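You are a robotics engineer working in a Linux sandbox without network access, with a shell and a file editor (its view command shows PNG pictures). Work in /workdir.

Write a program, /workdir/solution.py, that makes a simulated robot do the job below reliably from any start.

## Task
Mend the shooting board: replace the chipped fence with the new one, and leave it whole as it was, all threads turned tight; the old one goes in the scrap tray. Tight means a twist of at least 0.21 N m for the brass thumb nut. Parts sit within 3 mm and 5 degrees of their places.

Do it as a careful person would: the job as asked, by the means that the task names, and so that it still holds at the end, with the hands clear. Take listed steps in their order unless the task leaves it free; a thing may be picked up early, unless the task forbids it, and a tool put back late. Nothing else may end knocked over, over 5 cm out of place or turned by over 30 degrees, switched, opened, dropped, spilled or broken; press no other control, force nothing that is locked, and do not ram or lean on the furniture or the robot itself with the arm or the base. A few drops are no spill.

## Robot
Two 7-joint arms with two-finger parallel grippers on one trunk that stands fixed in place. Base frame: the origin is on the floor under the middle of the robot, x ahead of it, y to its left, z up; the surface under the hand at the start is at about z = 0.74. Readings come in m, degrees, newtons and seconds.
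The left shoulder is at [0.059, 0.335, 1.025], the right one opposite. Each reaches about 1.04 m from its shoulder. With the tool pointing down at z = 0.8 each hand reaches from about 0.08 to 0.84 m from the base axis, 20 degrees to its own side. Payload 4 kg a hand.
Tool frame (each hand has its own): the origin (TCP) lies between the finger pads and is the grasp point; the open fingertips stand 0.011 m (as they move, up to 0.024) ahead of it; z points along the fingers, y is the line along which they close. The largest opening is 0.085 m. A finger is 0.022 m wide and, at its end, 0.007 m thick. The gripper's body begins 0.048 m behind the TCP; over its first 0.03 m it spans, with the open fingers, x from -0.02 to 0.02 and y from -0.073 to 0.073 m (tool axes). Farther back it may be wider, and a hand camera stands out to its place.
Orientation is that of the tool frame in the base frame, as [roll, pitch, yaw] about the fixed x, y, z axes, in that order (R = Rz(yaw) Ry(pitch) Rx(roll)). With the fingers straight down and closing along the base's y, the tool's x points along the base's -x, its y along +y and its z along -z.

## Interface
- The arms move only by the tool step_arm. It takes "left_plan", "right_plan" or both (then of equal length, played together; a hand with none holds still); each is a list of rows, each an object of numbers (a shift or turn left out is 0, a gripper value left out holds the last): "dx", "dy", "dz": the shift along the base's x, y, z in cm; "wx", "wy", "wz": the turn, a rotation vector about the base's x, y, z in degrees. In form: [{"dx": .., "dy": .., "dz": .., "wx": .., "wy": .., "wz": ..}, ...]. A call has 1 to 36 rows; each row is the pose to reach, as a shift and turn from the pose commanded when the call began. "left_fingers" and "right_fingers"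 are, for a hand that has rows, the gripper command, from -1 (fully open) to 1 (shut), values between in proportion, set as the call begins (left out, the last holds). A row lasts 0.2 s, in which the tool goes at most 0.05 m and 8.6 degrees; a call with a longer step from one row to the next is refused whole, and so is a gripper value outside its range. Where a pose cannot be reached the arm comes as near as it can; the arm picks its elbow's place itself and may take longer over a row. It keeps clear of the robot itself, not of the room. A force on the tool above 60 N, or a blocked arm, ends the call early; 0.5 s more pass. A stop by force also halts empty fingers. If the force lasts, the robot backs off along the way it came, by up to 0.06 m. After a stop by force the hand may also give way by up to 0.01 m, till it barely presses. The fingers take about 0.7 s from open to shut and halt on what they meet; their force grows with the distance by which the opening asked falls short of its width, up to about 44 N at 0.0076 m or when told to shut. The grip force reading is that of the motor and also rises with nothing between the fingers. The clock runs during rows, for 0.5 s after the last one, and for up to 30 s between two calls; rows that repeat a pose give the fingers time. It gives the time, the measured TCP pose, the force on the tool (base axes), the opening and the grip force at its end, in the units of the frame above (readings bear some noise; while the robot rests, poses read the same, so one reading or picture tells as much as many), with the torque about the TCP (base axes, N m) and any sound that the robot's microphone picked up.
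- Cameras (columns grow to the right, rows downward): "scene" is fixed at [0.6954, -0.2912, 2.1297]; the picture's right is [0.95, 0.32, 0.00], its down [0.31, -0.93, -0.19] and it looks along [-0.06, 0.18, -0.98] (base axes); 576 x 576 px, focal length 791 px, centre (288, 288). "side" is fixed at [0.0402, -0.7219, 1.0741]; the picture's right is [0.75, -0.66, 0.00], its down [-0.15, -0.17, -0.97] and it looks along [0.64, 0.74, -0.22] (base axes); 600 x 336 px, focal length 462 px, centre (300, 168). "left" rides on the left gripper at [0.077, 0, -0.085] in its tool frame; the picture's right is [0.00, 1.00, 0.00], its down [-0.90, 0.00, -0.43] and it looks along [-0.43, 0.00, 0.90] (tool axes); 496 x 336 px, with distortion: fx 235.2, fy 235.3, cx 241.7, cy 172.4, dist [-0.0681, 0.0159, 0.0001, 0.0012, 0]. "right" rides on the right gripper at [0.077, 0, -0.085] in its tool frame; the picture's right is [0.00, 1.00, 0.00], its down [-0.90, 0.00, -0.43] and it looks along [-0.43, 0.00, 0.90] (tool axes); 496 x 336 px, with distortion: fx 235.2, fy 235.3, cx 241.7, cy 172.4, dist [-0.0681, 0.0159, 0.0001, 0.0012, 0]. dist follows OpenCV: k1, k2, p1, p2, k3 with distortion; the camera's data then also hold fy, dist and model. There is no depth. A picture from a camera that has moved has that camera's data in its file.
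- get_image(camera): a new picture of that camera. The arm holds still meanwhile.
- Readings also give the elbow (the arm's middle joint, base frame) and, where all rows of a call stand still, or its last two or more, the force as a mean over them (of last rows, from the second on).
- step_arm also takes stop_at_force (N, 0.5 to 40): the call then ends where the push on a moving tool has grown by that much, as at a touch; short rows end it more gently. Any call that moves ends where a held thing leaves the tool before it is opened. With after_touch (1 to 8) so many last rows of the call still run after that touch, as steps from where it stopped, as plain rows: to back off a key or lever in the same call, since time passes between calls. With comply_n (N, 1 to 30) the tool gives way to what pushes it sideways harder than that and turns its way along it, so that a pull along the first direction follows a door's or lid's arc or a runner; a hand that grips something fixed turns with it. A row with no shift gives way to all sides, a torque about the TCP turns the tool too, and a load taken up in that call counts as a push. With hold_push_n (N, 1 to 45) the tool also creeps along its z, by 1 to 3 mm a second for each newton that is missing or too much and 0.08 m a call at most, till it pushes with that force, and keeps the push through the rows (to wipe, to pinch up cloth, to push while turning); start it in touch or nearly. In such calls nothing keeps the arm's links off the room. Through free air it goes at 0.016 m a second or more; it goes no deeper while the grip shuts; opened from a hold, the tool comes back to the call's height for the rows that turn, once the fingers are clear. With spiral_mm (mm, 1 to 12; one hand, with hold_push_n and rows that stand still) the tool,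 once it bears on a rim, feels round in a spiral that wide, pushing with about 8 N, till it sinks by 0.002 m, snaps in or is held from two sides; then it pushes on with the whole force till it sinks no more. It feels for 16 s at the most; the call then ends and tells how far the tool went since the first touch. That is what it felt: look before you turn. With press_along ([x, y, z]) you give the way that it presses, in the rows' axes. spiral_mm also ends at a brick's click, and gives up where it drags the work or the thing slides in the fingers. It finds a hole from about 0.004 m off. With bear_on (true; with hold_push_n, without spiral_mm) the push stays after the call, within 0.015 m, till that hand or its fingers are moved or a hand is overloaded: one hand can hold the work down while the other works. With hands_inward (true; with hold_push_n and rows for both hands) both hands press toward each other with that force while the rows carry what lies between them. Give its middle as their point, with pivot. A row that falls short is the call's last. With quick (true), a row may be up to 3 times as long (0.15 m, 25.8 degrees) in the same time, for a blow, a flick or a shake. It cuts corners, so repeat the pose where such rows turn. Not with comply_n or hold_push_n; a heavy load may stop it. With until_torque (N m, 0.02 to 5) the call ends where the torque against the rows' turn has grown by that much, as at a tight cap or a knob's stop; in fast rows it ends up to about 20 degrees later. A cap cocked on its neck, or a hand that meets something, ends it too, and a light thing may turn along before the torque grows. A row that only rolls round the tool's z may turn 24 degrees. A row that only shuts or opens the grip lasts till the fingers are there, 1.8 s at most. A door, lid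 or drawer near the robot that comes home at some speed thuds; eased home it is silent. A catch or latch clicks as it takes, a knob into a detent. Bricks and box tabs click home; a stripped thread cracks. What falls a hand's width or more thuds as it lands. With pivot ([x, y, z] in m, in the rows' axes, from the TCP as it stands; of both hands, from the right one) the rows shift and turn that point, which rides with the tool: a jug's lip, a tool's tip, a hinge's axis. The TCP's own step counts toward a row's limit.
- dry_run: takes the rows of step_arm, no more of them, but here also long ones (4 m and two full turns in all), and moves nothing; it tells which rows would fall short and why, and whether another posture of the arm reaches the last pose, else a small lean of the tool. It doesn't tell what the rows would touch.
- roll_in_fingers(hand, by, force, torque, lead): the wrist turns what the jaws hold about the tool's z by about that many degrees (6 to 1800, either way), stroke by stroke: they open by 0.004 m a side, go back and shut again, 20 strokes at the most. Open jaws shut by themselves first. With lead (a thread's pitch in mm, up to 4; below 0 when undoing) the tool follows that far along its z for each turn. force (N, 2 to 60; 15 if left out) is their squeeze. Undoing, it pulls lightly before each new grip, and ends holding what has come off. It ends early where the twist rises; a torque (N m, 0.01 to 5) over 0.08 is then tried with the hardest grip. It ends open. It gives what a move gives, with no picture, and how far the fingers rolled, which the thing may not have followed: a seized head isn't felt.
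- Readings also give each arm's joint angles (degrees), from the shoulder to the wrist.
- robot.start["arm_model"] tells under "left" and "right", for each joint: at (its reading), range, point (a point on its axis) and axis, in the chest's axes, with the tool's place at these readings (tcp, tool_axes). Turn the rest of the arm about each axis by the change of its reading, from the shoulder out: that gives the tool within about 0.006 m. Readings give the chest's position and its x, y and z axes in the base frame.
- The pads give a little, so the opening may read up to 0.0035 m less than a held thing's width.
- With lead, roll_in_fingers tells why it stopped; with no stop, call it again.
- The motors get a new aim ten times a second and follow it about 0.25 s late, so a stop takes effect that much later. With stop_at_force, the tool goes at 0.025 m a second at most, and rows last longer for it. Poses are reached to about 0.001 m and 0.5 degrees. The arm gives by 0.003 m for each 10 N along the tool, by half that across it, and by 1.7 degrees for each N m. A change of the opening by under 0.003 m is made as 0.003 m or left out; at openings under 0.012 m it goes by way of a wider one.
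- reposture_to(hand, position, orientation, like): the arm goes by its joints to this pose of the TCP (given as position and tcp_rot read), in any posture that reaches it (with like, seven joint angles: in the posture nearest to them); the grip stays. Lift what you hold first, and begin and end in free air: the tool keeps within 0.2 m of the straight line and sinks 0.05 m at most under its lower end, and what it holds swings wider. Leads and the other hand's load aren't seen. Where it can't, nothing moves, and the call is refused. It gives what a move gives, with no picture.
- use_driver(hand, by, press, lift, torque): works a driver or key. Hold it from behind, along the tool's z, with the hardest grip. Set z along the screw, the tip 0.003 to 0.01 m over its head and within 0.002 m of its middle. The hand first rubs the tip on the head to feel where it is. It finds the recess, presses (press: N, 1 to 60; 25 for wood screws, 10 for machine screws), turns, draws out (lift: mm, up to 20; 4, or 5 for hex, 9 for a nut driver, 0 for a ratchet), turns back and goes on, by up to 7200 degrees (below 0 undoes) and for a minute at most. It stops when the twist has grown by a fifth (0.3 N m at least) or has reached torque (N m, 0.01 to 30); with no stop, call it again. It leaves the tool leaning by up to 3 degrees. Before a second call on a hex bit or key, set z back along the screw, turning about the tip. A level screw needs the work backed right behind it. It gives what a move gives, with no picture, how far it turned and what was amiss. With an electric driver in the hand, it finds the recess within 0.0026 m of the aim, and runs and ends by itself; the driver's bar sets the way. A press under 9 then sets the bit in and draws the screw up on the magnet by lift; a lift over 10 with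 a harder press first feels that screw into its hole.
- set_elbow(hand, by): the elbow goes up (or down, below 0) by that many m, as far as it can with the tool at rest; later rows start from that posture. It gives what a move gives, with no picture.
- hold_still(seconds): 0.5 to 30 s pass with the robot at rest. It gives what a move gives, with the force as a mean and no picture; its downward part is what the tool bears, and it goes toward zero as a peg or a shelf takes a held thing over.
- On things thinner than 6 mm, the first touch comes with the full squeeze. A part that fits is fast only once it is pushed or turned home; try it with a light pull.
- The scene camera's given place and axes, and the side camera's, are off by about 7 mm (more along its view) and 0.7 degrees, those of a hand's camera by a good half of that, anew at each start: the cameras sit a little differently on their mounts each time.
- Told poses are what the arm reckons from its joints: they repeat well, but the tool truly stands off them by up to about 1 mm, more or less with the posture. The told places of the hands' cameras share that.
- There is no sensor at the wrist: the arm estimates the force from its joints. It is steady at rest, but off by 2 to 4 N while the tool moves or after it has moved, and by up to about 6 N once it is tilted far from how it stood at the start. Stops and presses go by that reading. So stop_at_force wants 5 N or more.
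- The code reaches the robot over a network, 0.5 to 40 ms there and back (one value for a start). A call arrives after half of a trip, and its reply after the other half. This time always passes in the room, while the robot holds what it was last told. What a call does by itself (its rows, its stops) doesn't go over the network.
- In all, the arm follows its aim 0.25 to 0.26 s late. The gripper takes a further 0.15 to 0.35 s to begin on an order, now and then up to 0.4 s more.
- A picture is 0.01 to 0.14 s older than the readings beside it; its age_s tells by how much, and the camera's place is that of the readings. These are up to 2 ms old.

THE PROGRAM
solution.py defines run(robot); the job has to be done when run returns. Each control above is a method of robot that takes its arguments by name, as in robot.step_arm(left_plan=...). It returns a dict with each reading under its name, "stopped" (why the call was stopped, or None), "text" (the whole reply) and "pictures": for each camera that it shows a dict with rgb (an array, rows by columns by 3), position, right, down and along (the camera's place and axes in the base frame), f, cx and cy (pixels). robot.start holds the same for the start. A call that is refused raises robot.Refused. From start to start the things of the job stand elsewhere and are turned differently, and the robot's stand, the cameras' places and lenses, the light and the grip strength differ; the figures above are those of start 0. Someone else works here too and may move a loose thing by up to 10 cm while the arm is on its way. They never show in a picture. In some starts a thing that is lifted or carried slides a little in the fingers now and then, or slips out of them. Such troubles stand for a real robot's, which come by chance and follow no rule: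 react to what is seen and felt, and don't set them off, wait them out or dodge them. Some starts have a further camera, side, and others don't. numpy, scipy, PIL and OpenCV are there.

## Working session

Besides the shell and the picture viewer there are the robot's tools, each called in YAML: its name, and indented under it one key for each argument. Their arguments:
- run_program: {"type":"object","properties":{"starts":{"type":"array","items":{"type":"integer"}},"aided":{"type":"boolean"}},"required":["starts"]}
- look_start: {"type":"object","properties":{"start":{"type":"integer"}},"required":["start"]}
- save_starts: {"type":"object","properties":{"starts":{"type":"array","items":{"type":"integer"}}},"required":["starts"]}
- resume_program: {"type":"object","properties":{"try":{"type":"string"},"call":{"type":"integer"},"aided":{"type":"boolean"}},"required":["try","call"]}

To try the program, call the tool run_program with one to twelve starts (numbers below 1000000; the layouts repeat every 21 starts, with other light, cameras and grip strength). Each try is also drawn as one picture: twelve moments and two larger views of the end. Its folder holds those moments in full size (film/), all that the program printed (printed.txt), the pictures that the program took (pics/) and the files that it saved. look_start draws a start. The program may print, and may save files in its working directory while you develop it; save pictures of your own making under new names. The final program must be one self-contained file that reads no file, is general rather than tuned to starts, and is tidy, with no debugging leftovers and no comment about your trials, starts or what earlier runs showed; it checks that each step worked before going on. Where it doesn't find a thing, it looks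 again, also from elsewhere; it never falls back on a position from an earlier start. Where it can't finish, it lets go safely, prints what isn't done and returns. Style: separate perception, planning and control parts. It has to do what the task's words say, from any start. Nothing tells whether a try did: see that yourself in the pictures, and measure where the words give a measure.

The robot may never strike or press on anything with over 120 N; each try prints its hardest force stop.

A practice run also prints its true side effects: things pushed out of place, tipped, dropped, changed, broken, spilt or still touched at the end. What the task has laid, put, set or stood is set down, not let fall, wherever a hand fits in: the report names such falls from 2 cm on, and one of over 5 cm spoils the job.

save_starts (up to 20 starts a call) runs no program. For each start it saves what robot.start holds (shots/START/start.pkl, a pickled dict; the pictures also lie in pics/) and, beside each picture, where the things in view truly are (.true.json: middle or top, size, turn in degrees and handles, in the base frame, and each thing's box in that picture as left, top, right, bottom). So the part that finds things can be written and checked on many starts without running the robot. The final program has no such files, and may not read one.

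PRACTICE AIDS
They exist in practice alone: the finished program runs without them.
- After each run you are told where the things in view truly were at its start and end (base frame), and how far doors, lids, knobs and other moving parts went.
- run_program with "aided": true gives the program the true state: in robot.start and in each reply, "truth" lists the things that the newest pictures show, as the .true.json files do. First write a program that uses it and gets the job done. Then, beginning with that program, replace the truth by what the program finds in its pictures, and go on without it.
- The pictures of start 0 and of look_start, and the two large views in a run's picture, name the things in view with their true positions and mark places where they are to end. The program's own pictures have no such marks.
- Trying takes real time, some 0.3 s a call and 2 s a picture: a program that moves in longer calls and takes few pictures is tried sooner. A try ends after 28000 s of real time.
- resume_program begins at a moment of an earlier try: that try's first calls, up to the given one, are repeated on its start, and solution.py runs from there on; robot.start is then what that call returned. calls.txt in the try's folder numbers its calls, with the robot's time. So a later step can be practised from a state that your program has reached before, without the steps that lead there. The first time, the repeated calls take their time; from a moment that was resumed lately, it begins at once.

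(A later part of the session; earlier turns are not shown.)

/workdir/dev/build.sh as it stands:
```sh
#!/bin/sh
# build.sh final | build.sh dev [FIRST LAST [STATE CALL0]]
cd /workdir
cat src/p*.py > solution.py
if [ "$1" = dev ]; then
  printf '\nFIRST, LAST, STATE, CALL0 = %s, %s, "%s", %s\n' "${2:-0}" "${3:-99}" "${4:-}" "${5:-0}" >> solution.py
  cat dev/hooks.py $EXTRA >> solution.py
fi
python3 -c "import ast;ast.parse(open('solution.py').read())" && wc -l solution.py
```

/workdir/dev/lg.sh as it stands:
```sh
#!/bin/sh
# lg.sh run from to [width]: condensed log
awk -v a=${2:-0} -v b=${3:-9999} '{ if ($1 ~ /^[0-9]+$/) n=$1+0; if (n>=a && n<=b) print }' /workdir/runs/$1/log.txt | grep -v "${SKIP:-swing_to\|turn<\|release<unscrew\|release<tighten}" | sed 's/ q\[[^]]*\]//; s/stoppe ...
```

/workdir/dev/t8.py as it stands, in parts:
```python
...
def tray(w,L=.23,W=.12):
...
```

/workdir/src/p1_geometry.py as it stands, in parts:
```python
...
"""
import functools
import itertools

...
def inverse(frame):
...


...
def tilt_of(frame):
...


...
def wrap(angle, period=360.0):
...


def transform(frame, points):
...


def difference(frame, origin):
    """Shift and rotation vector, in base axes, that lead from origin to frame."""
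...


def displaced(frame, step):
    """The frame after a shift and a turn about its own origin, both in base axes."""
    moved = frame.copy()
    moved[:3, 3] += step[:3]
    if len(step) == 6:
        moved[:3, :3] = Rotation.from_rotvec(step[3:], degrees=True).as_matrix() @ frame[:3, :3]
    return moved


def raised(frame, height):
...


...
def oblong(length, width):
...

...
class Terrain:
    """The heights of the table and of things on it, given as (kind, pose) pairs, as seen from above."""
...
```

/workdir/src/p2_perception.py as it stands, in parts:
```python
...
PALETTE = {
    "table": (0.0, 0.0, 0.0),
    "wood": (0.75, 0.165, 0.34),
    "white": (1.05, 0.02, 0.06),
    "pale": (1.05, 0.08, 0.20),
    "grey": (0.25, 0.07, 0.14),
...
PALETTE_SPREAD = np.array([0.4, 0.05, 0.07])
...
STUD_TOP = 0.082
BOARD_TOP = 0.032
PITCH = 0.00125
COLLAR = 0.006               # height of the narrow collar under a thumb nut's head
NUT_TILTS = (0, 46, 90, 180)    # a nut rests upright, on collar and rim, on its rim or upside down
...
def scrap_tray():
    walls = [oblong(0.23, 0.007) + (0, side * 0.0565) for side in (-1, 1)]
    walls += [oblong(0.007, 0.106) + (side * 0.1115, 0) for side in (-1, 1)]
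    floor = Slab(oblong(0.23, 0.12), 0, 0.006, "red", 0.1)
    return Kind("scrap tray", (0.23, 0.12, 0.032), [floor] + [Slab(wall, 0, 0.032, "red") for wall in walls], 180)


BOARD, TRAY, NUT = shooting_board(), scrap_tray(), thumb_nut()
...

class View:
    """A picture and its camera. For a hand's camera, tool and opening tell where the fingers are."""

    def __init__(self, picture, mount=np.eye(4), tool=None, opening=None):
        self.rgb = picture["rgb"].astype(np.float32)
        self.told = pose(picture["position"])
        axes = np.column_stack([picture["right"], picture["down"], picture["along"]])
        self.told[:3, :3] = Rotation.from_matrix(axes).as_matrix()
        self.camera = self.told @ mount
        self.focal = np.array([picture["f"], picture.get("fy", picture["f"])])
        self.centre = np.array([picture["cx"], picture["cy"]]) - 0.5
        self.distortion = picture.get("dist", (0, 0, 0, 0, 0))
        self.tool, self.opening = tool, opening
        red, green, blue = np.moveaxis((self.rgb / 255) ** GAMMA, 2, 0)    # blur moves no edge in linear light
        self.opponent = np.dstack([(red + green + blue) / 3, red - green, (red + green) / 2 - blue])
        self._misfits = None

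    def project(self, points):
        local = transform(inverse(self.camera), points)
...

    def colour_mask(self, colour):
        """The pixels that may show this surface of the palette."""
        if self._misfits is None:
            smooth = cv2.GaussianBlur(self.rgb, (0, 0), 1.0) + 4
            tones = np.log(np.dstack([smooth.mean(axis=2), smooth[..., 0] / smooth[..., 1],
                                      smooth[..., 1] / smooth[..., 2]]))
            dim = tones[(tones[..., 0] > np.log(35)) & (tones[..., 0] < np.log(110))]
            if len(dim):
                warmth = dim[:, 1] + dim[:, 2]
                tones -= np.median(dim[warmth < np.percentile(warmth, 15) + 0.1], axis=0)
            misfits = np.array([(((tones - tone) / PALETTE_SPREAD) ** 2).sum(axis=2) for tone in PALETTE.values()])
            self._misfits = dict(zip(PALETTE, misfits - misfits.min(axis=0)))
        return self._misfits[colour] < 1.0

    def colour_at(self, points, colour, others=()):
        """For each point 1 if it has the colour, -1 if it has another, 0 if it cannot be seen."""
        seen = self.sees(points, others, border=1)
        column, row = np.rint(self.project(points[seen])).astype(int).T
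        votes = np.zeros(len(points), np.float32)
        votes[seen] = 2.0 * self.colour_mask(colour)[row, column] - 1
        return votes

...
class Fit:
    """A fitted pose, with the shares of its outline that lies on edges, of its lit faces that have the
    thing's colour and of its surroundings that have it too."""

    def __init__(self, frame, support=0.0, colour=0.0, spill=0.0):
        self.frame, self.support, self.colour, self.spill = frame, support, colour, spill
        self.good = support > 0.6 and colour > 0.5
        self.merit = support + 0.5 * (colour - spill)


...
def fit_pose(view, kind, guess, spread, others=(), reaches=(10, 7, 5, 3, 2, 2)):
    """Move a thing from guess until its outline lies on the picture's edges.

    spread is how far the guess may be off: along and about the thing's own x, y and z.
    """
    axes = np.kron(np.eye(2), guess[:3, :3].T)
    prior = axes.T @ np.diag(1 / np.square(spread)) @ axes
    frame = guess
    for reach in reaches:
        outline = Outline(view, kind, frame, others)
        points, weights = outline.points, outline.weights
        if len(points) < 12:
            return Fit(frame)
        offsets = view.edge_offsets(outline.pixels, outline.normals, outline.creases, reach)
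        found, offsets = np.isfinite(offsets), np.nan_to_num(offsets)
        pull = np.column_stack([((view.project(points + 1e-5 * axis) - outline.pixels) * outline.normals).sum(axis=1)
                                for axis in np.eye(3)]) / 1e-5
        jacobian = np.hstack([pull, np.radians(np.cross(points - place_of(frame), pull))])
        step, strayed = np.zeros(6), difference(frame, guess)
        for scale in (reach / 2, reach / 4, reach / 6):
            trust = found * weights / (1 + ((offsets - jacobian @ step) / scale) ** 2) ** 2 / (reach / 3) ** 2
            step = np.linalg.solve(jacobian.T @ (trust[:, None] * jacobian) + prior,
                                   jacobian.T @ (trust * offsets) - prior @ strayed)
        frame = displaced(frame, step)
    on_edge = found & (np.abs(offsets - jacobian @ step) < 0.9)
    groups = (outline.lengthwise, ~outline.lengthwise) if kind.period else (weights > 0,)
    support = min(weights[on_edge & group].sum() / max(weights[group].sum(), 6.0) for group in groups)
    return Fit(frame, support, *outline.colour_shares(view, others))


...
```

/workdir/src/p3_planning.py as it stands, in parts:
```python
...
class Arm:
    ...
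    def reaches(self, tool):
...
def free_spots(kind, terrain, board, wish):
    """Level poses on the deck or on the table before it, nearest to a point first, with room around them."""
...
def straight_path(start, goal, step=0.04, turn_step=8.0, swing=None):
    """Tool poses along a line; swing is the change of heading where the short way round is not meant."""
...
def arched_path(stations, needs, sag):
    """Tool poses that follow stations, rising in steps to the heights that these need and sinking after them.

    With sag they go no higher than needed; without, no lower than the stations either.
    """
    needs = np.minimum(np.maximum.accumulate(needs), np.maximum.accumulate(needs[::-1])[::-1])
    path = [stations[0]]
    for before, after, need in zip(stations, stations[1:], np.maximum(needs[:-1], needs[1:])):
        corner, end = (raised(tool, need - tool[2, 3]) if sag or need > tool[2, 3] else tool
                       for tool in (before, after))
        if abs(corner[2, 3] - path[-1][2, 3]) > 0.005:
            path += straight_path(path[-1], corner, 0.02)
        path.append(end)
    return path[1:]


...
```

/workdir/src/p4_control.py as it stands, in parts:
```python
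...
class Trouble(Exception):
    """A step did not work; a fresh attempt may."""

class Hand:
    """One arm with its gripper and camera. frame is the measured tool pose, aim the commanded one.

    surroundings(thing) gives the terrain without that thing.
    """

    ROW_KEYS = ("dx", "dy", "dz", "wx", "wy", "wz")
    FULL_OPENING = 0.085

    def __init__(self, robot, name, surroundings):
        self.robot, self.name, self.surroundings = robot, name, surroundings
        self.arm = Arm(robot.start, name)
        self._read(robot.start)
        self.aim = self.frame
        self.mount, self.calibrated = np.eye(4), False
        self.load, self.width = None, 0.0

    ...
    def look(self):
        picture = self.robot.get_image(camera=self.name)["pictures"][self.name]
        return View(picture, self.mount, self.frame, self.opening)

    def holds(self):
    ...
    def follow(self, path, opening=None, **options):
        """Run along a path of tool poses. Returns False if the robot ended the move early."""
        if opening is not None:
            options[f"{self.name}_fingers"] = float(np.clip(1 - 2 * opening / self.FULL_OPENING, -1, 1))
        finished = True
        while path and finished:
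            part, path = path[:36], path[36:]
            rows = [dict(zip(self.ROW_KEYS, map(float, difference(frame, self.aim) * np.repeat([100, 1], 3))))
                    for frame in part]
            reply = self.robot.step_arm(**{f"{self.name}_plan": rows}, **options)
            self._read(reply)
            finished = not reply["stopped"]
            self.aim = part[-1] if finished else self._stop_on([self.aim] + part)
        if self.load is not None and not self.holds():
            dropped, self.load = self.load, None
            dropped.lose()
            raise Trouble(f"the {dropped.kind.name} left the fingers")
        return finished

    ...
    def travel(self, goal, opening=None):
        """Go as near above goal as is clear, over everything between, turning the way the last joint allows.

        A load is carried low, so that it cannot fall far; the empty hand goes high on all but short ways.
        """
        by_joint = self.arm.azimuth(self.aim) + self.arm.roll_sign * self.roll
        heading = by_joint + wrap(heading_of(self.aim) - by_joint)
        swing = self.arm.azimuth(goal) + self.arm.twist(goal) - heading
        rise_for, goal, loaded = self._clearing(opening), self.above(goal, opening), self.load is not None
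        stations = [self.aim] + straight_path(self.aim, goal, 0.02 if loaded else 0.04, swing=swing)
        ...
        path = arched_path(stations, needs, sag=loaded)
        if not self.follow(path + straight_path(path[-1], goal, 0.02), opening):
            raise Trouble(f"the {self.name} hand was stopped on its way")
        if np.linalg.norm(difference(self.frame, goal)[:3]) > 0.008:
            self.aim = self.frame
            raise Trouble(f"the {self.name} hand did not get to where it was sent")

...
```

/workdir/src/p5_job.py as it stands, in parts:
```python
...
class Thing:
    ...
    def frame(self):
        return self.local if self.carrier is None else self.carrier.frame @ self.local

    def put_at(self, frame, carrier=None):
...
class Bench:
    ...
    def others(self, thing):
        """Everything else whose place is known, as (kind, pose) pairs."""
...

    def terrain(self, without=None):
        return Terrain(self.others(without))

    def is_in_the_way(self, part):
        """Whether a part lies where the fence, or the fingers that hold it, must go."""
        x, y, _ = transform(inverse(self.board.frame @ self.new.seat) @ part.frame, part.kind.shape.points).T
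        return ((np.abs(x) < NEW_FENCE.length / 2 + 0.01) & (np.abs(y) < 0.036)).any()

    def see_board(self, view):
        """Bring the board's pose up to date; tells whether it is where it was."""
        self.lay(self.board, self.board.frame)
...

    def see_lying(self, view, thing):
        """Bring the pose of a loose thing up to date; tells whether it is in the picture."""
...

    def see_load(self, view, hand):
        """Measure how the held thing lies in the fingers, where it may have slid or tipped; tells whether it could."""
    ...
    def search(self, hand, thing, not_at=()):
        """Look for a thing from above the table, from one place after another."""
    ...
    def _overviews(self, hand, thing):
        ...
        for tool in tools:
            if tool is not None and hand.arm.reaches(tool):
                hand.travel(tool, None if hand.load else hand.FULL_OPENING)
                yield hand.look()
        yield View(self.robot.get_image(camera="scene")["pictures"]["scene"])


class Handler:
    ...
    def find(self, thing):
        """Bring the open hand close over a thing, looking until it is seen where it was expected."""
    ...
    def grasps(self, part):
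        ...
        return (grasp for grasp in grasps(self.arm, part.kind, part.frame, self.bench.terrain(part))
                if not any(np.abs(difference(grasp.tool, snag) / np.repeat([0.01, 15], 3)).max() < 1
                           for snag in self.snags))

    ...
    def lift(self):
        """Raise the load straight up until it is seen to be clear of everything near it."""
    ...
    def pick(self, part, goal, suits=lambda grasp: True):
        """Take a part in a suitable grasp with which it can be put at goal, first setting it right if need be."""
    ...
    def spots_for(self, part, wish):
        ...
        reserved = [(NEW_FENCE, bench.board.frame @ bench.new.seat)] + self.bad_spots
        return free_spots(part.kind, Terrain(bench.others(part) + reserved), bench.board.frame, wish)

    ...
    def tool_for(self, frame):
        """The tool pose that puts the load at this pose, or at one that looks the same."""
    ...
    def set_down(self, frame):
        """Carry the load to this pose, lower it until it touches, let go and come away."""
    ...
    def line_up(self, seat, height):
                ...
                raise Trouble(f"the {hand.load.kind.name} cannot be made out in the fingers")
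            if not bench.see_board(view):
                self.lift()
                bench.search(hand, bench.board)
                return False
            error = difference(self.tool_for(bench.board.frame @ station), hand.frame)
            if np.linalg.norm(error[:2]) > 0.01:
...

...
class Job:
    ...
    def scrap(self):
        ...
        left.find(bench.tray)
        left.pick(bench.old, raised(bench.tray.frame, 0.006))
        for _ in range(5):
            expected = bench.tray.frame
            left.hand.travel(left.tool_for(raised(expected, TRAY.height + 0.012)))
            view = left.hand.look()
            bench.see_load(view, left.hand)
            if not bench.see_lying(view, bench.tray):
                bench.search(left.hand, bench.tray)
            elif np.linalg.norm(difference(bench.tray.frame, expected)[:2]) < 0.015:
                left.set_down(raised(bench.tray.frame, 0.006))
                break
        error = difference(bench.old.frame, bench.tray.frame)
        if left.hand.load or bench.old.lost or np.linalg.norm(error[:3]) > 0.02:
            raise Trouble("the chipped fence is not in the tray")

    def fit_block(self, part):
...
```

```bash
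cd /workdir && dev/lg.sh 014_start0 200 250 330 | sed 's/new\[[^ ]* //; s/bar\[[^ ]* //; s/nut\[[^ ]* //g; s/board\[[^ ]* //' | grep -v "see_lying scrap" | cut -c1-170 | head -75
```

```text
 200 456s l move<drag<set_right n12 p[427.0,205.3,793.3] h-0 e[-0.1,-0.4,1.9,0.1,-0.0,0.2] F[-2.1,-0.2,5.6] Tz-0.34 o0.0/34  
 201 457s l move<drag<set_right n2 p[427.2,206.4,821.4] h-0 e[0.1,0.7,0.0,0.2,-0.1,0.2] F[0.1,1.5,-0.2] Tz-0.31 o0.0/35  
 202 458s l travel<find<pick n2 p[427.0,206.5,828.7] h-0 e[-0.1,0.8,-0.3,0.2,-0.1,0.2] F[-0.1,1.5,0.0] Tz-0.26 o64.1/2  
 203 PIC left chi[426,205,758]/-90/0 tray[409,215,756]/-90/0 board[640,-15,781]/-90/0
       fit see_lying chipped fence s0.91 c0.87/0.00 m[424.2,204.6,758.3] y-0.3 t0 d[-2.9,-1.1,0.3,0.0,0.2,0.2]
 204 459s l travel<reach_down<take n2 p[424.3,205.3,811.6] h-0 e[0.3,0.7,-0.3,0.2,-0.1,0.0] F[0.3,1.7,1.8] Tz-0.14 o55.7/0  
 205 462s l move<reach_down<take n8 p[423.9,205.2,780.3] h-0 e[-0.1,0.6,-0.1,0.2,-0.1,0.0] F[0.5,-0.4,2.4] Tz-0.03 o55.7/0  
 206 464s l set_fingers<grip<take n1 p[424.0,205.1,780.6] h-0 e[-0.0,0.5,0.2,0.2,-0.1,0.0] F[0.3,-0.3,2.5] Tz-0.08 o38.0/43  
 207 466s l move<lift<take n10 p[424.3,204.9,820.8] h-0 e[0.3,-0.2,-0.0,0.2,-0.2,0.0] F[0.9,-0.1,-0.7] Tz-0.22 o38.0/43  
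 208 PIC left chi[427,206,798]/-90/0 tray[409,215,756]/-90/0 board[640,-15,781]/-90/0
       fit see_load chipped fence s0.90 c0.78/0.09 m[424.8,205.7,798.9] y-0.4 t0 d[0.3,0.7,0.7,0.0,0.4,-0.1]
 209 468s l travel<scrap<wrapped n3 p[406.2,214.1,818.3] h-0 e[0.2,-0.1,0.4,0.2,0.0,0.1] F[1.7,0.1,-1.0] Tz0.06 o38.0/43  
 210 PIC left chi[409,215,796]/-90/0 tray[409,215,756]/-90/0 board[640,-15,781]/-90/0
       fit see_load chipped fence s0.91 c0.76/0.04 m[406.7,214.9,796.6] y-0.4 t0 d[-0.1,-0.1,0.1,0.1,-0.1,0.1]
       discover scrap tray s0.11 c0.91/0.05 m[508.2,214.0,756.2] y-0.5 t1 0.4s
 211 471s l travel<_overviews<search n30 p[349.1,204.2,812.5] h0 e[25.9,4.2,-272.0,0.2,7.5,0.3] F[2.6,2.2,-0.9] Tz-0.35 o38.0/44  
!!!! Trouble('the left hand did not get to where it was sent')
 212 473s l travel<set_down<lay_aside n6 p[378.7,203.8,787.8] h-1 e[0.1,0.3,0.1,-0.0,-0.1,-0.2] F[-0.7,1.1,0.8] Tz-0.01 o38.0/43  
 213 474s l move<set_down<lay_aside n9 p[378.1,203.1,780.7] h-1 e[-0.5,-0.4,-0.0,0.1,0.1,-0.4] F[-2.0,2.0,0.8] Tz-0.01 o38.0/43  STOP5 the force on the tool changed by as
 214 476s l set_fingers<release<set_down n1 p[378.1,203.1,780.6] h-1 e[-0.5,-0.4,-0.1,0.1,0.1,-0.4] F[-1.6,2.0,0.9] Tz-0.01 o49.3/0  
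 215 477s l move<back_off<set_down n5 p[377.7,203.9,835.7] h-1 e[-0.5,0.5,-0.0,-0.0,0.0,-0.3] F[-0.6,1.8,-0.3] Tz-0.19 o49.3/0  
 216 PIC left chi[381,204,758]/-90/0 tray[378,211,756]/-89/0 board[640,-15,781]/-90/0
       fit see_lying chipped fence s0.95 c1.00/0.00 m[378.5,204.0,758.5] y-0.9 t0 d[-0.6,-0.1,6.5,0.0,0.2,-0.4]
==== lay the chipped fence in the scrap tray at call 216 t=477 real=670
 217 478s r travel<park<scrap n2 p[420.1,-449.2,1036.2] h0 e[0.1,0.8,0.2,0.0,-0.1,0.1] F[-0.9,0.9,0.1] Tz-0.07 o85.3/0  
 218 481s l travel<_overviews<search n10 p[322.7,200.0,1084.3] h-0 e[-0.5,0.0,-0.2,-0.1,-0.2,-0.1] F[1.3,1.2,-0.9] Tz-0.19 o85.3/0  
 219 PIC left chi[381,204,758]/-90/0 tray[378,211,756]/-89/0
       discover scrap tray s0.95 c0.90/0.00 m[377.6,213.2,755.8] y0.3 t0 0.4s
 220 483s l travel<find<scrap n7 p[377.2,213.9,891.5] h-0 e[-0.4,0.7,-0.5,-0.1,-0.1,-0.3] F[-1.7,1.9,0.5] Tz-0.12 o85.3/0  
 221 PIC left chi[381,204,758]/-90/0 tray[378,211,756]/-89/0 board[640,-15,781]/-90/0
 222 485s l travel<find<pick n3 p[378.0,204.4,829.3] h-1 e[-0.5,0.4,-0.2,0.0,0.1,-0.2] F[0.5,2.1,0.8] Tz0.0 o64.1/0  
 223 PIC left chi[381,204,758]/-90/0 tray[378,211,756]/-89/0 board[640,-15,781]/-90/0
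       fit see_lying chipped fence s0.93 c1.00/0.00 m[378.5,203.9,758.4] y-0.9 t0 d[-0.1,-0.2,-0.1,-0.0,0.3,-0.0]
 224 486s l travel<reach_down<take n2 p[378.1,204.4,811.9] h-1 e[-0.2,0.5,0.0,0.0,0.1,-0.2] F[1.0,0.1,1.4] Tz-0.02 o56.0/0  
 225 488s l move<reach_down<take n8 p[377.9,203.9,780.1] h-1 e[-0.4,0.0,-0.3,0.0,0.1,-0.2] F[0.6,2.6,0.8] Tz0.04 o56.0/0  
 226 490s l set_fingers<grip<take n1 p[377.9,203.7,780.4] h-1 e[-0.4,-0.2,0.0,-0.1,0.1,-0.2] F[0.6,2.6,0.9] Tz0.02 o38.0/44  
 227 491s l move<lift<take n4 p[377.8,203.5,794.5] h-1 e[-0.1,-0.2,-0.4,0.0,0.1,-0.2] F[0.4,2.5,-0.7] Tz-0.23 o38.0/44  
 228 PIC left chi[380,204,772]/-91/0 tray[378,211,756]/-89/0 board[640,-15,781]/-90/0
       fit see_load chipped fence s0.90 c0.88/0.04 m[378.3,204.0,772.9] y-1.7 t0 d[0.0,0.5,0.8,0.1,0.3,-0.7]
 229 492s l travel<scrap<wrapped n4 p[375.6,210.9,818.1] h1 e[-0.3,-0.2,0.5,0.1,-0.3,-0.2] F[1.3,2.1,-0.3] Tz-0.3 o38.0/44  
 230 PIC left chi[378,212,796]/-89/1 tray[378,211,756]/-89/0 board[640,-15,781]/-90/0
       fit see_load chipped fence s0.88 c0.79/0.07 m[376.3,211.4,796.4] y0.1 t0 d[-0.1,0.1,-0.1,0.0,0.0,0.0]
       discover scrap tray s0.00 c0.94/0.00 m[378.0,211.3,756.6] y0.2 t1 0.4s
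 231 496s l travel<_overviews<search n30 p[342.0,203.6,811.8] h0 e[18.8,3.6,-272.7,-0.1,8.5,0.3] F[0.7,1.3,-1.1] Tz-0.11 o38.0/43  
!!!! Trouble('the left hand did not get to where it was sent')
 232 498s l travel<set_down<lay_aside n6 p[387.1,203.0,787.5] h-0 e[0.7,-0.1,-0.2,0.1,0.0,-0.2] F[0.9,1.6,0.8] Tz-0.07 o38.0/44  
 233 499s l move<set_down<lay_aside n9 p[386.7,202.5,780.2] h-0 e[0.3,-0.6,-0.1,0.1,0.2,-0.2] F[0.8,1.3,3.9] Tz0.01 o38.0/44  STOP5 the force on the tool changed by as mu
 234 500s l set_fingers<release<set_down n1 p[386.8,202.5,780.2] h-0 e[0.4,-0.6,-0.1,0.1,0.2,-0.2] F[1.1,1.1,1.1] Tz0.06 o49.3/0  
 235 502s l move<back_off<set_down n5 p[386.8,203.2,835.3] h-0 e[0.6,-0.1,0.0,0.1,0.1,-0.2] F[0.6,1.6,1.5] Tz-0.33 o49.3/0  
 236 PIC left chi[390,203,758]/-90/0 tray[371,210,756]/-89/0 board[640,-15,781]/-90/0
       fit see_lying chipped fence s0.93 c1.00/0.00 m[387.3,203.0,758.4] y-0.6 t0 d[0.2,-0.6,6.4,-0.0,0.3,-0.1]
==== lay the chipped fence in the scrap tray at call 236 t=502 real=698
 237 503s r travel<park<scrap n2 p[420.1,-449.2,1036.2] h0 e[0.1,0.8,0.2,0.0,-0.1,0.1] F[-1.2,-0.2,0.7] Tz-0.04 o85.3/0  
 238 506s l travel<_overviews<search n10 p[323.6,200.2,1084.3] h-0 e[0.4,0.2,-0.2,0.1,-0.1,-0.3] F[-0.1,2.5,-0.5] Tz-0.47 o85.3/0  
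 239 PIC left chi[390,203,758]/-90/0 tray[371,210,756]/-89/0
       discover scrap tray s0.87 c0.74/0.00 m[370.2,212.0,756.9] y-0.1 t0 0.5s
 240 508s l travel<find<scrap n6 p[370.5,211.7,891.9] h-0 e[0.3,-0.3,-0.1,-0.0,0.0,-0.4] F[-0.1,0.5,-0.8] Tz-0.07 o85.3/0  
 241 PIC left chi[390,203,758]/-90/0 tray[371,210,756]/-89/0 board[640,-15,781]/-90/0
 242 509s l travel<find<pick n3 p[387.5,203.3,829.6] h-1 e[0.2,0.3,0.2,-0.0,-0.1,-0.3] F[-0.5,1.9,-0.6] Tz-0.2 o64.1/0  
 243 PIC left chi[390,203,758]/-90/0 tray[371,210,756]/-89/0 board[640,-15,781]/-90/0
       fit see_lying chipped fence s0.90 c0.94/0.00 m[387.2,203.1,758.3] y-0.6 t0 d[-0.1,0.1,-0.1,-0.0,0.2,0.1]
 244 511s l travel<reach_down<take n2 p[387.6,203.1,812.0] h-1 e[0.5,-0.0,0.1,0.1,0.1,-0.1] F[1.4,3.1,1.5] Tz0.11 o56.0/0  
 245 513s l move<reach_down<take n8 p[387.8,202.5,780.6] h-1 e[0.7,-0.6,0.2,0.1,0.1,-0.1] F[0.8,2.8,0.5] Tz0.15 o56.0/0  
 246 514s l set_fingers<grip<take n1 p[387.7,202.4,780.7] h-1 e[0.6,-0.7,0.3,0.0,0.1,-0.2] F[0.4,2.9,-0.2] Tz-0.05 o38.0/44  
 247 516s l move<lift<take n10 p[387.4,203.3,811.8] h-1 e[-0.3,0.9,-0.1,0.1,-0.0,-0.2] F[1.2,1.6,0.0] Tz-0.37 o0.0/21  STOP8 the held thing left the tool
!!!! Trouble('the chipped fence left the fingers')
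==== lay the chipped fence in the scrap tray at call 247 t=516 real=710
 248 517s r travel<park<scrap n2 p[420.1,-449.2,1036.2] h0 e[0.1,0.8,0.2,0.0,-0.1,0.1] F[-0.8,0.4,-0.6] Tz0.04 o85.3/0  
 249 519s l travel<find<scrap n4 p[369.0,211.5,891.9] h-0 e[-0.7,0.9,-0.1,0.0,-0.0,-0.1] F[0.9,1.7,0.0] Tz-0.23 o85.3/0  
 250 PIC left chi[390,205,758]/-91/0 tray[371,210,756]/-89/0 board[640,-15,781]/-90/0
```

```bash
cd /workdir && SKIP=xxx dev/lg.sh 013_start0 15 30 150 | grep "swing_to\|turn<" | head -8; python3 - <<'EOF'
def edit(p, *pairs):
    s=open(p).read()
    for a,b in pairs:
        assert s.count(a)==1,(p,a,s.count(a))
        s=s.replace(a,b)
    open(p,'w').write(s)
open('dev/ed.py','w').write('''def edit(p, *pairs):
    p='/workdir/src/'+{1:'p1_geometry',2:'p2_perception',3:'p3_planning',4:'p4_control',5:'p5_job'}[p]+'.py' if isinstance(p,int) else p
    s=open(p).read()
    for a,b in pairs:
        assert s.count(a)==1,(p,a,s.count(a))
        s=s.replace(a,b)
    open(p,'w').write(s)
''')
exec(open('dev/ed.py').read())
edit(2,
('''    """A picture and its camera. For a hand's camera, tool and opening tell where the fingers are."""

    def __init__(self, picture, mount=np.eye(4), tool=None, opening=None):
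''','''    """A picture and its camera. For a hand's camera, tool and opening tell where the fingers are.

    Colours are judged against the table's; where the picture shows too little of it, against table_tone.
    """

    def __init__(self, picture, mount=np.eye(4), tool=None, opening=None, table_tone=None):
'''),
('''        self._misfits = None

    def project''','''        smooth = cv2.GaussianBlur(self.rgb, (0, 0), 1.0) + 4
        tones = np.log(np.dstack([smooth.mean(axis=2), smooth[..., 0] / smooth[..., 1],
                                  smooth[..., 1] / smooth[..., 2]]))
        self.table_tone = coolest_dim_tone(tones)
        if table_tone is not None and (self.table_tone - table_tone)[1:].sum() > 0.06:
            self.table_tone = table_tone
        misfits = np.array([(((tones - self.table_tone - tone) / PALETTE_SPREAD) ** 2).sum(axis=2)
                            for tone in PALETTE.values()])
        self.masks = dict(zip(PALETTE, misfits - misfits.min(axis=0) < 1.0))

    def project'''),
('''    def colour_mask(self, colour):
        """The pixels that may show this surface of the palette."""
        if self._misfits is None:
            smooth = cv2.GaussianBlur(self.rgb, (0, 0), 1.0) + 4
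            tones = np.log(np.dstack([smooth.mean(axis=2), smooth[..., 0] / smooth[..., 1],
                                      smooth[..., 1] / smooth[..., 2]]))
            dim = tones[(tones[..., 0] > np.log(35)) & (tones[..., 0] < np.log(110))]
            if len(dim):
                warmth = dim[:, 1] + dim[:, 2]
                tones -= np.median(dim[warmth < np.percentile(warmth, 15) + 0.1], axis=0)
            misfits = np.array([(((tones - tone) / PALETTE_SPREAD) ** 2).sum(axis=2) for tone in PALETTE.values()])
            self._misfits = dict(zip(PALETTE, misfits - misfits.min(axis=0)))
        return self._misfits[colour] < 1.0

''',''),
('self.colour_mask(colour)[row, column]','self.masks[colour][row, column]'),
('''class View:
''','''def coolest_dim_tone(tones):
    """The tone of the table top, which is dim and cooler in colour than anything on it."""
    dim = tones[(tones[..., 0] > np.log(35)) & (tones[..., 0] < np.log(110))]
    if not len(dim):
        return np.array([np.log(60), 0, 0])
    warmth = dim[:, 1] + dim[:, 2]
    return np.median(dim[warmth < np.percentile(warmth, 15) + 0.1], axis=0)


class View:
'''),
('''    """A fitted pose, with the shares of its outline that lies on edges, of its lit faces that have the
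    thing's colour and of its surroundings that have it too."""

    def __init__(self, frame, support=0.0, colour=0.0, spill=0.0):
        self.frame, self.support, self.colour, self.spill = frame, support, colour, spill
        self.good = support > 0.6 and colour > 0.5
        self.merit = support + 0.5 * (colour - spill)
''','''    """A fitted pose, with the shares of its lengthwise and crosswise outline that lie on edges, of its lit
    faces that have the thing's colour and of its surroundings that have it too."""

    def __init__(self, frame, supports=(0.0,), colour=0.0, spill=0.0):
        self.frame, self.colour, self.spill = frame, colour, spill
        self.support, self.lengthwise_support = min(supports), supports[0]
        self.good = self.support > 0.6 and colour > 0.5
        self.merit = self.support + 0.5 * (colour - spill)
'''),
('''    support = min(weights[on_edge & group].sum() / max(weights[group].sum(), 6.0) for group in groups)
    return Fit(frame, support, *outline''','''    supports = [weights[on_edge & group].sum() / max(weights[group].sum(), 6.0) for group in groups]
    return Fit(frame, supports, *outline'''))
edit(3,
('''    With sag they go no higher than needed; without, no lower than the stations either.
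    """
''','''    With sag they keep as low as the lower end; without, no lower than the stations.
    """
    needs = np.maximum(needs, min(stations[0][2, 3], stations[-1][2, 3]))
'''))
edit(4,
('''        self.mount, self.calibrated = np.eye(4), False
''','''        self.mount, self.calibrated, self.table_tone = np.eye(4), False, None
'''),
('''        return View(picture, self.mount, self.frame, self.opening)
''','''        view = View(picture, self.mount, self.frame, self.opening, self.table_tone)
        self.table_tone = view.table_tone
        return view
'''),
('''Returns False if the robot ended the move early."""''','''Returns False if the move ended early or fell short."""'''),
('''            finished = not reply["stopped"]
''','''            finished = not reply["stopped"] and is_near(self.frame, part[-1], 0.008, 5)
'''),
('''        if not self.follow(path + straight_path(path[-1], goal, 0.02), opening):
            raise Trouble(f"the {self.name} hand was stopped on its way")
        if np.linalg.norm(difference(self.frame, goal)[:3]) > 0.008:
            self.aim = self.frame
            raise Trouble''','''        if not self.follow(path + straight_path(path[-1], goal, 0.02), opening):
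            raise Trouble'''))
edit(1,
('''def displaced(frame, step):''','''def is_near(frame, other, distance, angle=180):
    step = difference(frame, other)
    return np.linalg.norm(step[:3]) < distance and np.linalg.norm(step[3:]) <= angle


def displaced(frame, step):'''))
edit(5,
('''    def terrain(self, without=None):
        return Terrain(self.others(without))
''','''    def terrain(self, without=None):
        """What a hand must pass over; a lost thing counts where it was last."""
        return Terrain((thing.kind, thing.frame) for thing in self.things
                       if thing is not without and (thing.carrier or thing).is_placed())

    def is_in_tray(self, part):
        corners = transform(inverse(self.tray.frame) @ part.frame, part.kind.shape.corners)
        return not part.lost and (np.abs(corners) < (TRAY.length / 2, TRAY.width / 2, 0.05)).all() \\
            and abs(wrap(tilt_of(part.frame), 90)) < 4
'''),
('''                if not any(np.abs(difference(grasp.tool, snag) / np.repeat([0.01, 15], 3)).max() < 1
                           for snag in self.snags))''','''                if not any(is_near(grasp.tool, snag, 0.012, 15) for snag in self.snags))'''),
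('''            if tool is not None and hand.arm.reaches(tool):
                hand.travel(tool, None if hand.load else hand.FULL_OPENING)
                yield hand.look()
''','''            if tool is not None and hand.arm.reaches(tool):
                with contextlib.suppress(FellShort):
                    hand.travel(tool, hand.FULL_OPENING)
                yield hand.look()
'''),
('''            if not bench.see_board(view):
                self.lift()
                bench.search(hand, bench.board)
                return False
''','''            if not bench.see_board(view):
                self.lift()
                raise Trouble("the board has moved")
'''),
('''        left.pick(bench.old, raised(bench.tray.frame, 0.006))
        for _ in range(5):
            expected = bench.tray.frame
            left.hand.travel(left.tool_for(raised(expected, TRAY.height + 0.012)))
            view = left.hand.look()
            bench.see_load(view, left.hand)
            if not bench.see_lying(view, bench.tray):
                bench.search(left.hand, bench.tray)
            elif np.linalg.norm(difference(bench.tray.frame, expected)[:2]) < 0.015:
                left.set_down(raised(bench.tray.frame, 0.006))
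                break
        error = difference(bench.old.frame, bench.tray.frame)
        if left.hand.load or bench.old.lost or np.linalg.norm(error[:3]) > 0.02:
            raise Trouble("the chipped fence is not in the tray")
''','''        left.find(bench.old)
        if bench.is_in_tray(bench.old):
            return
        floor = raised(bench.tray.frame, TRAY_FLOOR)
        left.pick(bench.old, floor)
        left.hand.travel(left.tool_for(floor))
        view = left.hand.look()
        bench.see_load(view, left.hand)
        if not bench.see_sides(view, bench.tray):
            raise Trouble("the scrap tray has been moved")
        left.set_down(floor)
        if not bench.is_in_tray(bench.old):
            raise Trouble("the chipped fence is not in the tray")
'''),
('''    def see_lying(self, view, thing):''','''    def see_sides(self, view, thing):
        """Tell whether the long sides of a thing, whose ends may be hidden, are where they were."""
        fit = fit_pose(view, thing.kind, thing.frame, (0.001, 0.004, 0.002, 0.5, 0.5, 2), self.others(thing))
        return fit.lengthwise_support > 0.6 and is_near(fit.frame, thing.frame, 0.01, 4)

    def see_lying(self, view, thing):'''),
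('''        return Terrain((thing.kind, thing.frame) for thing in self.things
                       if thing is not without and (thing.carrier or thing).is_placed())
''','''        return Terrain((thing.kind, thing.frame) for thing in self.things
                       if thing is not without and thing.frame is not None)
'''),
('''        return self.local if self.carrier is None else self.carrier.frame @ self.local
''','''        """The pose; None until the thing or what carries it has been seen."""
        if self.carrier is None:
            return self.local
        return None if self.carrier.frame is None else self.carrier.frame @ self.local
'''),
('''        return free_spots(part.kind, Terrain(bench.others(part) + reserved), bench.board.frame, wish)''',
'''        return free_spots(part.kind, bench.terrain(part, reserved), bench.board.frame, wish)'''),
('''    def terrain(self, without=None):
        """What a hand must pass over; a lost thing counts where it was last."""
        return Terrain((thing.kind, thing.frame) for thing in self.things
                       if thing is not without and thing.frame is not None)
''','''    def terrain(self, without=None, extra=()):
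        """What a hand must pass over; a lost thing counts where it was last."""
        return Terrain([*extra] + [(thing.kind, thing.frame) for thing in self.things
                                   if thing is not without and thing.frame is not None])
'''))
edit(4,('''            raise Trouble(f"the {self.name} hand did not get''','''            raise FellShort(f"the {self.name} hand did not get'''),
('''class Hand:
''','''class FellShort(Trouble):
    """A hand did not get to the end of its way."""


class Hand:
'''))
edit(1,("import functools\n","import contextlib\nimport functools\n"))
edit(2,("BOARD_TOP = 0.032\n","BOARD_TOP = 0.032\nTRAY_FLOOR = 0.006\n"),('oblong(0.23, 0.12), 0, 0.006, "red"','oblong(0.23, 0.12), 0, TRAY_FLOOR, "red"'))
EOF
grep -n "Fit(" src/*.py; dev/build.sh dev 5 99 /workdir/runs/013_start0/state0160.pkl 160
```

```text
  16 37s r swing_to<unscrew<take_off n6 p[619.4,-84.6,836.8] h264 e[0.3,0.9,0.3,0.1,-0.0,-0.2] F[-0.2,0.1,0.7] Tz-0.1 o43.2/0  
  17 39s r set_fingers<grip<swing_to n1 p[618.6,-84.8,836.9] h264 e[-0.5,0.7,0.4,0.0,0.3,0.2] F[-3.1,0.4,-1.1] Tz-0.1 o29.6/44  
  18 46s r turn<unscrew<take_off n30 p[618.7,-85.2,838.0] h144 e[-0.4,0.3,0.6,-0.2,0.1,0.1] F[-2.8,-0.6,0.9] Tz-0.23 o29.6/44  
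  20 51s r swing_to<unscrew<take_off n12 p[619.6,-84.9,837.6] h264 e[0.8,0.4,0.2,-0.0,-0.3,-0.2] F[-0.4,0.6,0.9] Tz0.05 o40.9/0  
  21 52s r set_fingers<grip<swing_to n1 p[618.4,-85.2,837.4] h264 e[-0.4,0.1,0.0,-0.0,-0.3,-0.2] F[-1.9,-0.5,0.6] Tz-0.17 o29.6/44  
  22 59s r turn<unscrew<take_off n30 p[618.5,-85.0,838.3] h144 e[-0.3,0.3,0.1,-0.0,0.3,0.1] F[-3.8,0.6,-0.1] Tz-0.03 o29.6/43  
  24 64s r swing_to<unscrew<take_off n12 p[619.4,-85.7,837.9] h264 e[0.8,-0.6,-0.3,0.1,-0.2,-0.3] F[-1.2,0.1,-0.8] Tz0.01 o40.3/0  
  25 66s r set_fingers<grip<swing_to n1 p[618.6,-85.6,838.0] h264 e[-0.0,-0.5,-0.2,0.1,-0.0,-0.2] F[-3.0,-0.7,0.2] Tz-0.03 o29.6/44  
src/p2_perception.py:270:            return Fit(frame)
src/p2_perception.py:285:    return Fit(frame, supports, *outline.colour_shares(view, others))
src/p2_perception.py:289:    return max(fits, key=lambda fit: fit.merit, default=Fit(None))
src/p2_perception.py:352:    best = Fit(None)
1677 solution.py
```

resume_program:
  try: "013_start0"
  call: 160
  aided: true

```text
start 0: the program ran to its end; ended at 451 s after 44 calls; force stops 6, the hardest at 70 N; side effects: scrap tray was pushed out of place; shoot worn is still touched; scrap tray is still touched; picture: runs/015_start0/film.png
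truly, at the start (base frame, m): new fence middle [0.644, -0.346, 0.752], turned -10.0 degrees; clamping bar middle [0.67, -0.085, 0.803], turned -90.0 degrees; brass thumb nut middle [0.62, -0.085, 0.818], turned -90.0 degrees; brass thumb nut middle [0.72, -0.085, 0.818], turned -90.0 degrees; chipped fence middle [0.67, -0.085, 0.784], turned -90.0 degrees; scrap tray top [0.645, 0.247, 0.746], turned -90.0 degrees; scrap tray middle [0.645, 0.247, 0.756], turned -90.0 degrees; shooting board middle [0.64, -0.015, 0.781], turned -90.0 degrees
truly, at the end (base frame, m): new fence middle [0.644, -0.346, 0.752], turned -10.0 degrees; clamping bar middle [0.55, -0.233, 0.747], turned -90.0 degrees; brass thumb nut middle [0.63, -0.014, 0.78], turned 45.0 degrees; brass thumb nut middle [0.7, -0.015, 0.78], turned 72.0 degrees; chipped fence middle [0.674, 0.371, 0.758], turned -89.0 degrees; scrap tray top [0.666, 0.461, 0.746], turned -89.0 degrees; scrap tray middle [0.666, 0.461, 0.756], turned -89.0 degrees; shooting board middle [0.64, -0.015, 0.781], turned -90.0 degrees
Trouble: the left hand did not get to where it was sent.
Trouble: the left hand did not get to where it was sent.
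Trouble: the left hand did not get to where it was sent.
Trouble: the left hand did not get to where it was sent.
Trouble: the left hand did not get to where it was sent.
Trouble: the left hand did not get to where it was sent.
Trouble: the left hand did not get to where it was sent.
Trouble: the left hand did not get to where it was sent.
Trouble: the left hand did not get to where it was sent.
Trouble: the left hand did not get to where it was sent.
Trouble: the left hand did not get to where it was sent.
Trouble: the left hand did not get to where it was sent.
Trouble: the left hand did not get to where it was sent.
Trouble: the left hand did not get to where it was sent.
Trouble: the left hand did not get to where it was sent.
Trouble: the left hand did not get to where it was sent.
Trouble: the left hand did not get to where it was sent.
Trouble: the left hand did not get to where it was sent.
Trouble: the left hand did not get to where it was sent.
Trouble: the left hand did not get to where it was sent.
Trouble: the left hand did not get to where it was sent.
Trouble: the left hand did not get to where it was sent.
Trouble: the left hand did not get to where it was sent.
Trouble: the left hand did not get to where it was sent.
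Not done: lay the chipped fence in the scrap tray; fit the new fence; fit the clamping bar; screw on and tighten the far nut; screw on and tighten the near nut; check the mended board.
sim 451.3 calls 204 real 76
```

```bash
cd /workdir && dev/lg.sh 015_start0 170 192 330 | sed 's/new\[[^ ]* //; s/bar\[[^ ]* //; s/nut\[[^ ]* //g; s/board\[[^ ]* //' | cut -c1-220 | head -50
```

```text
 170 408s l travel<find<scrap n11 p[645.3,248.3,891.6] h-0 e[-0.2,0.2,-0.4,-0.2,0.0,0.3] F[-0.7,-0.4,-0.2] Tz0.03 o85.3/0  
 171 PIC left chi[670,56,784]/-90/0 tray[645,247,756]/-90/0 board[640,-15,781]/-90/0
       fit see_lying scrap tray s0.95 c0.80/0.00 m[643.6,246.2,756.6] y179.4 t0 d[-1.9,-1.9,0.6,0.2,0.2,-0.1]
 172 410s l travel<find<scrap n6 p[668.2,54.2,855.5] h-0 e[-0.3,-0.1,0.3,-0.1,-0.1,0.4] F[0.3,2.5,0.4] Tz-0.21 o64.4/0  
 173 PIC left chi[670,56,784]/-90/0 tray[645,247,756]/-90/0
       fit see_lying chipped fence s0.93 c0.99/0.01 m[668.8,55.7,784.4] y-0.6 t0 d[0.3,1.4,0.2,-0.0,0.2,-0.0]
 174 411s l travel<find<pick n2 p[668.8,55.6,855.1] h-0 e[0.1,-0.1,0.1,-0.1,-0.1,0.4] F[0.0,1.7,0.1] Tz-0.05 o64.4/0  
 175 PIC left chi[670,56,784]/-90/0 tray[645,247,756]/-90/0
       fit see_lying chipped fence s0.93 c0.98/0.01 m[668.5,55.5,784.4] y-0.6 t0 d[-0.2,-0.2,0.4,-0.0,0.2,0.0]
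 176 412s l travel<reach_down<take n2 p[668.4,55.8,836.0] h-1 e[0.1,0.3,0.1,-0.1,-0.2,-0.0] F[0.1,0.4,-0.6] Tz-0.13 o56.3/0  
 177 414s l move<reach_down<take n9 p[668.4,55.3,797.8] h-1 e[0.1,-0.2,-0.1,-0.2,-0.2,-0.0] F[0.3,2.0,-0.7] Tz-0.03 o56.3/0  
 178 416s l set_fingers<grip<take n1 p[668.4,55.3,798.0] h-1 e[0.1,-0.2,0.1,-0.2,-0.2,-0.0] F[0.1,2.4,-1.5] Tz-0.03 o38.0/44  
 179 417s l move<lift<take n4 p[668.0,55.3,812.3] h-1 e[-0.4,0.0,-0.1,-0.2,-0.2,-0.0] F[-0.7,2.5,-2.4] Tz-0.21 o38.0/44  
 180 PIC left chi[670,56,798]/-90/0 tray[645,247,756]/-90/0
       fit see_load chipped fence s0.90 c1.00/0.08 m[668.4,56.0,798.8] y-0.8 t0 d[0.4,0.8,0.5,0.0,0.3,-0.2]
 181 420s l travel<scrap<wrapped n12 p[642.8,245.7,794.1] h-0 e[-0.1,0.3,-0.2,0.3,-0.2,0.2] F[-3.9,2.6,13.0] Tz0.06 o38.0/44  
!!!! FellShort('the left hand did not get to where it was sent')
 182 423s l travel<set_down<lay_aside n10 p[645.5,361.5,793.8] h-0 e[0.0,0.0,0.0,0.0,0.0,0.0] F[-7.0,-4.5,34.2] Tz-0.04 o38.0/44  
 183 424s l travel<set_down<lay_aside n3 p[645.6,361.4,793.5] h-0 e[0.1,-0.1,-0.3,0.2,0.3,0.1] F[-14.4,-5.2,55.6] Tz0.08 o38.0/44  
 184 426s l travel<set_down<lay_aside n3 p[645.9,361.8,793.9] h-0 e[0.4,0.3,0.1,0.2,0.5,0.1] F[-0.3,0.2,2.0] Tz-0.06 o38.0/44  STOP2 the force on the tool passed its limit at 70 N (the readings are from after the 
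 185 427s l travel<set_down<lay_aside n3 p[646.7,361.6,793.7] h-0 e[1.2,0.1,-0.1,0.3,1.0,0.2] F[-7.6,-1.4,23.6] Tz-0.04 o38.0/44  
 186 428s l travel<set_down<lay_aside n3 p[647.0,361.4,793.4] h-0 e[1.5,-0.1,0.3,0.7,1.4,0.3] F[-18.5,-0.2,45.2] Tz-0.29 o38.0/45  
 187 429s l travel<set_down<lay_aside n3 p[647.3,361.3,793.6] h-0 e[1.8,-0.2,0.5,0.8,1.4,0.3] F[-1.2,-0.2,3.6] Tz0.0 o38.0/44  STOP2 the force on the tool passed its limit at 70 N (the readings are from after the 
 188 430s l travel<set_down<lay_aside n3 p[654.6,362.7,793.3] h0 e[0.0,0.0,0.0,0.0,0.0,0.0] F[-2.5,1.2,22.1] Tz-0.03 o38.0/44  
 189 432s l travel<set_down<lay_aside n3 p[654.5,363.1,793.6] h0 e[-0.1,0.4,0.3,-1.0,-0.4,-0.0] F[-10.4,1.9,43.2] Tz0.11 o38.0/44  
 190 433s l travel<set_down<lay_aside n3 p[656.2,363.6,793.8] h0 e[1.6,0.9,0.5,-0.6,-0.7,0.1] F[0.1,2.6,3.9] Tz-0.01 o38.0/44  STOP3 the force on the tool passed its limit at 66 N (the readings are from after the 
 191 434s l travel<set_down<lay_aside n3 p[656.1,364.0,793.6] h0 e[1.5,1.3,0.3,-1.6,-0.9,0.1] F[-10.1,2.1,26.1] Tz0.05 o38.0/43  
 192 436s l travel<set_down<lay_aside n3 p[656.0,364.5,794.1] h0 e[0.0,0.0,0.0,0.0,0.0,0.0] F[-21.0,-0.5,47.9] Tz0.33 o38.0/44  
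```

```bash
cd /workdir && ls runs/015_start0/film; sed -n '179,184p' runs/015_start0/calls.txt | cut -c1-1500
```

```text
00_384s.png
01_384s.png
02_408s.png
03_408s.png
04_408s.png
05_408s.png
06_429s.png
07_429s.png
08_429s.png
09_429s.png
10_451s.png
11_451s.png
179 417.1 s step_arm
180 417.2 s get_image
181 420.2 s step_arm
182 423.1 s step_arm
183 424.5 s step_arm
184 425.5 s step_arm
```

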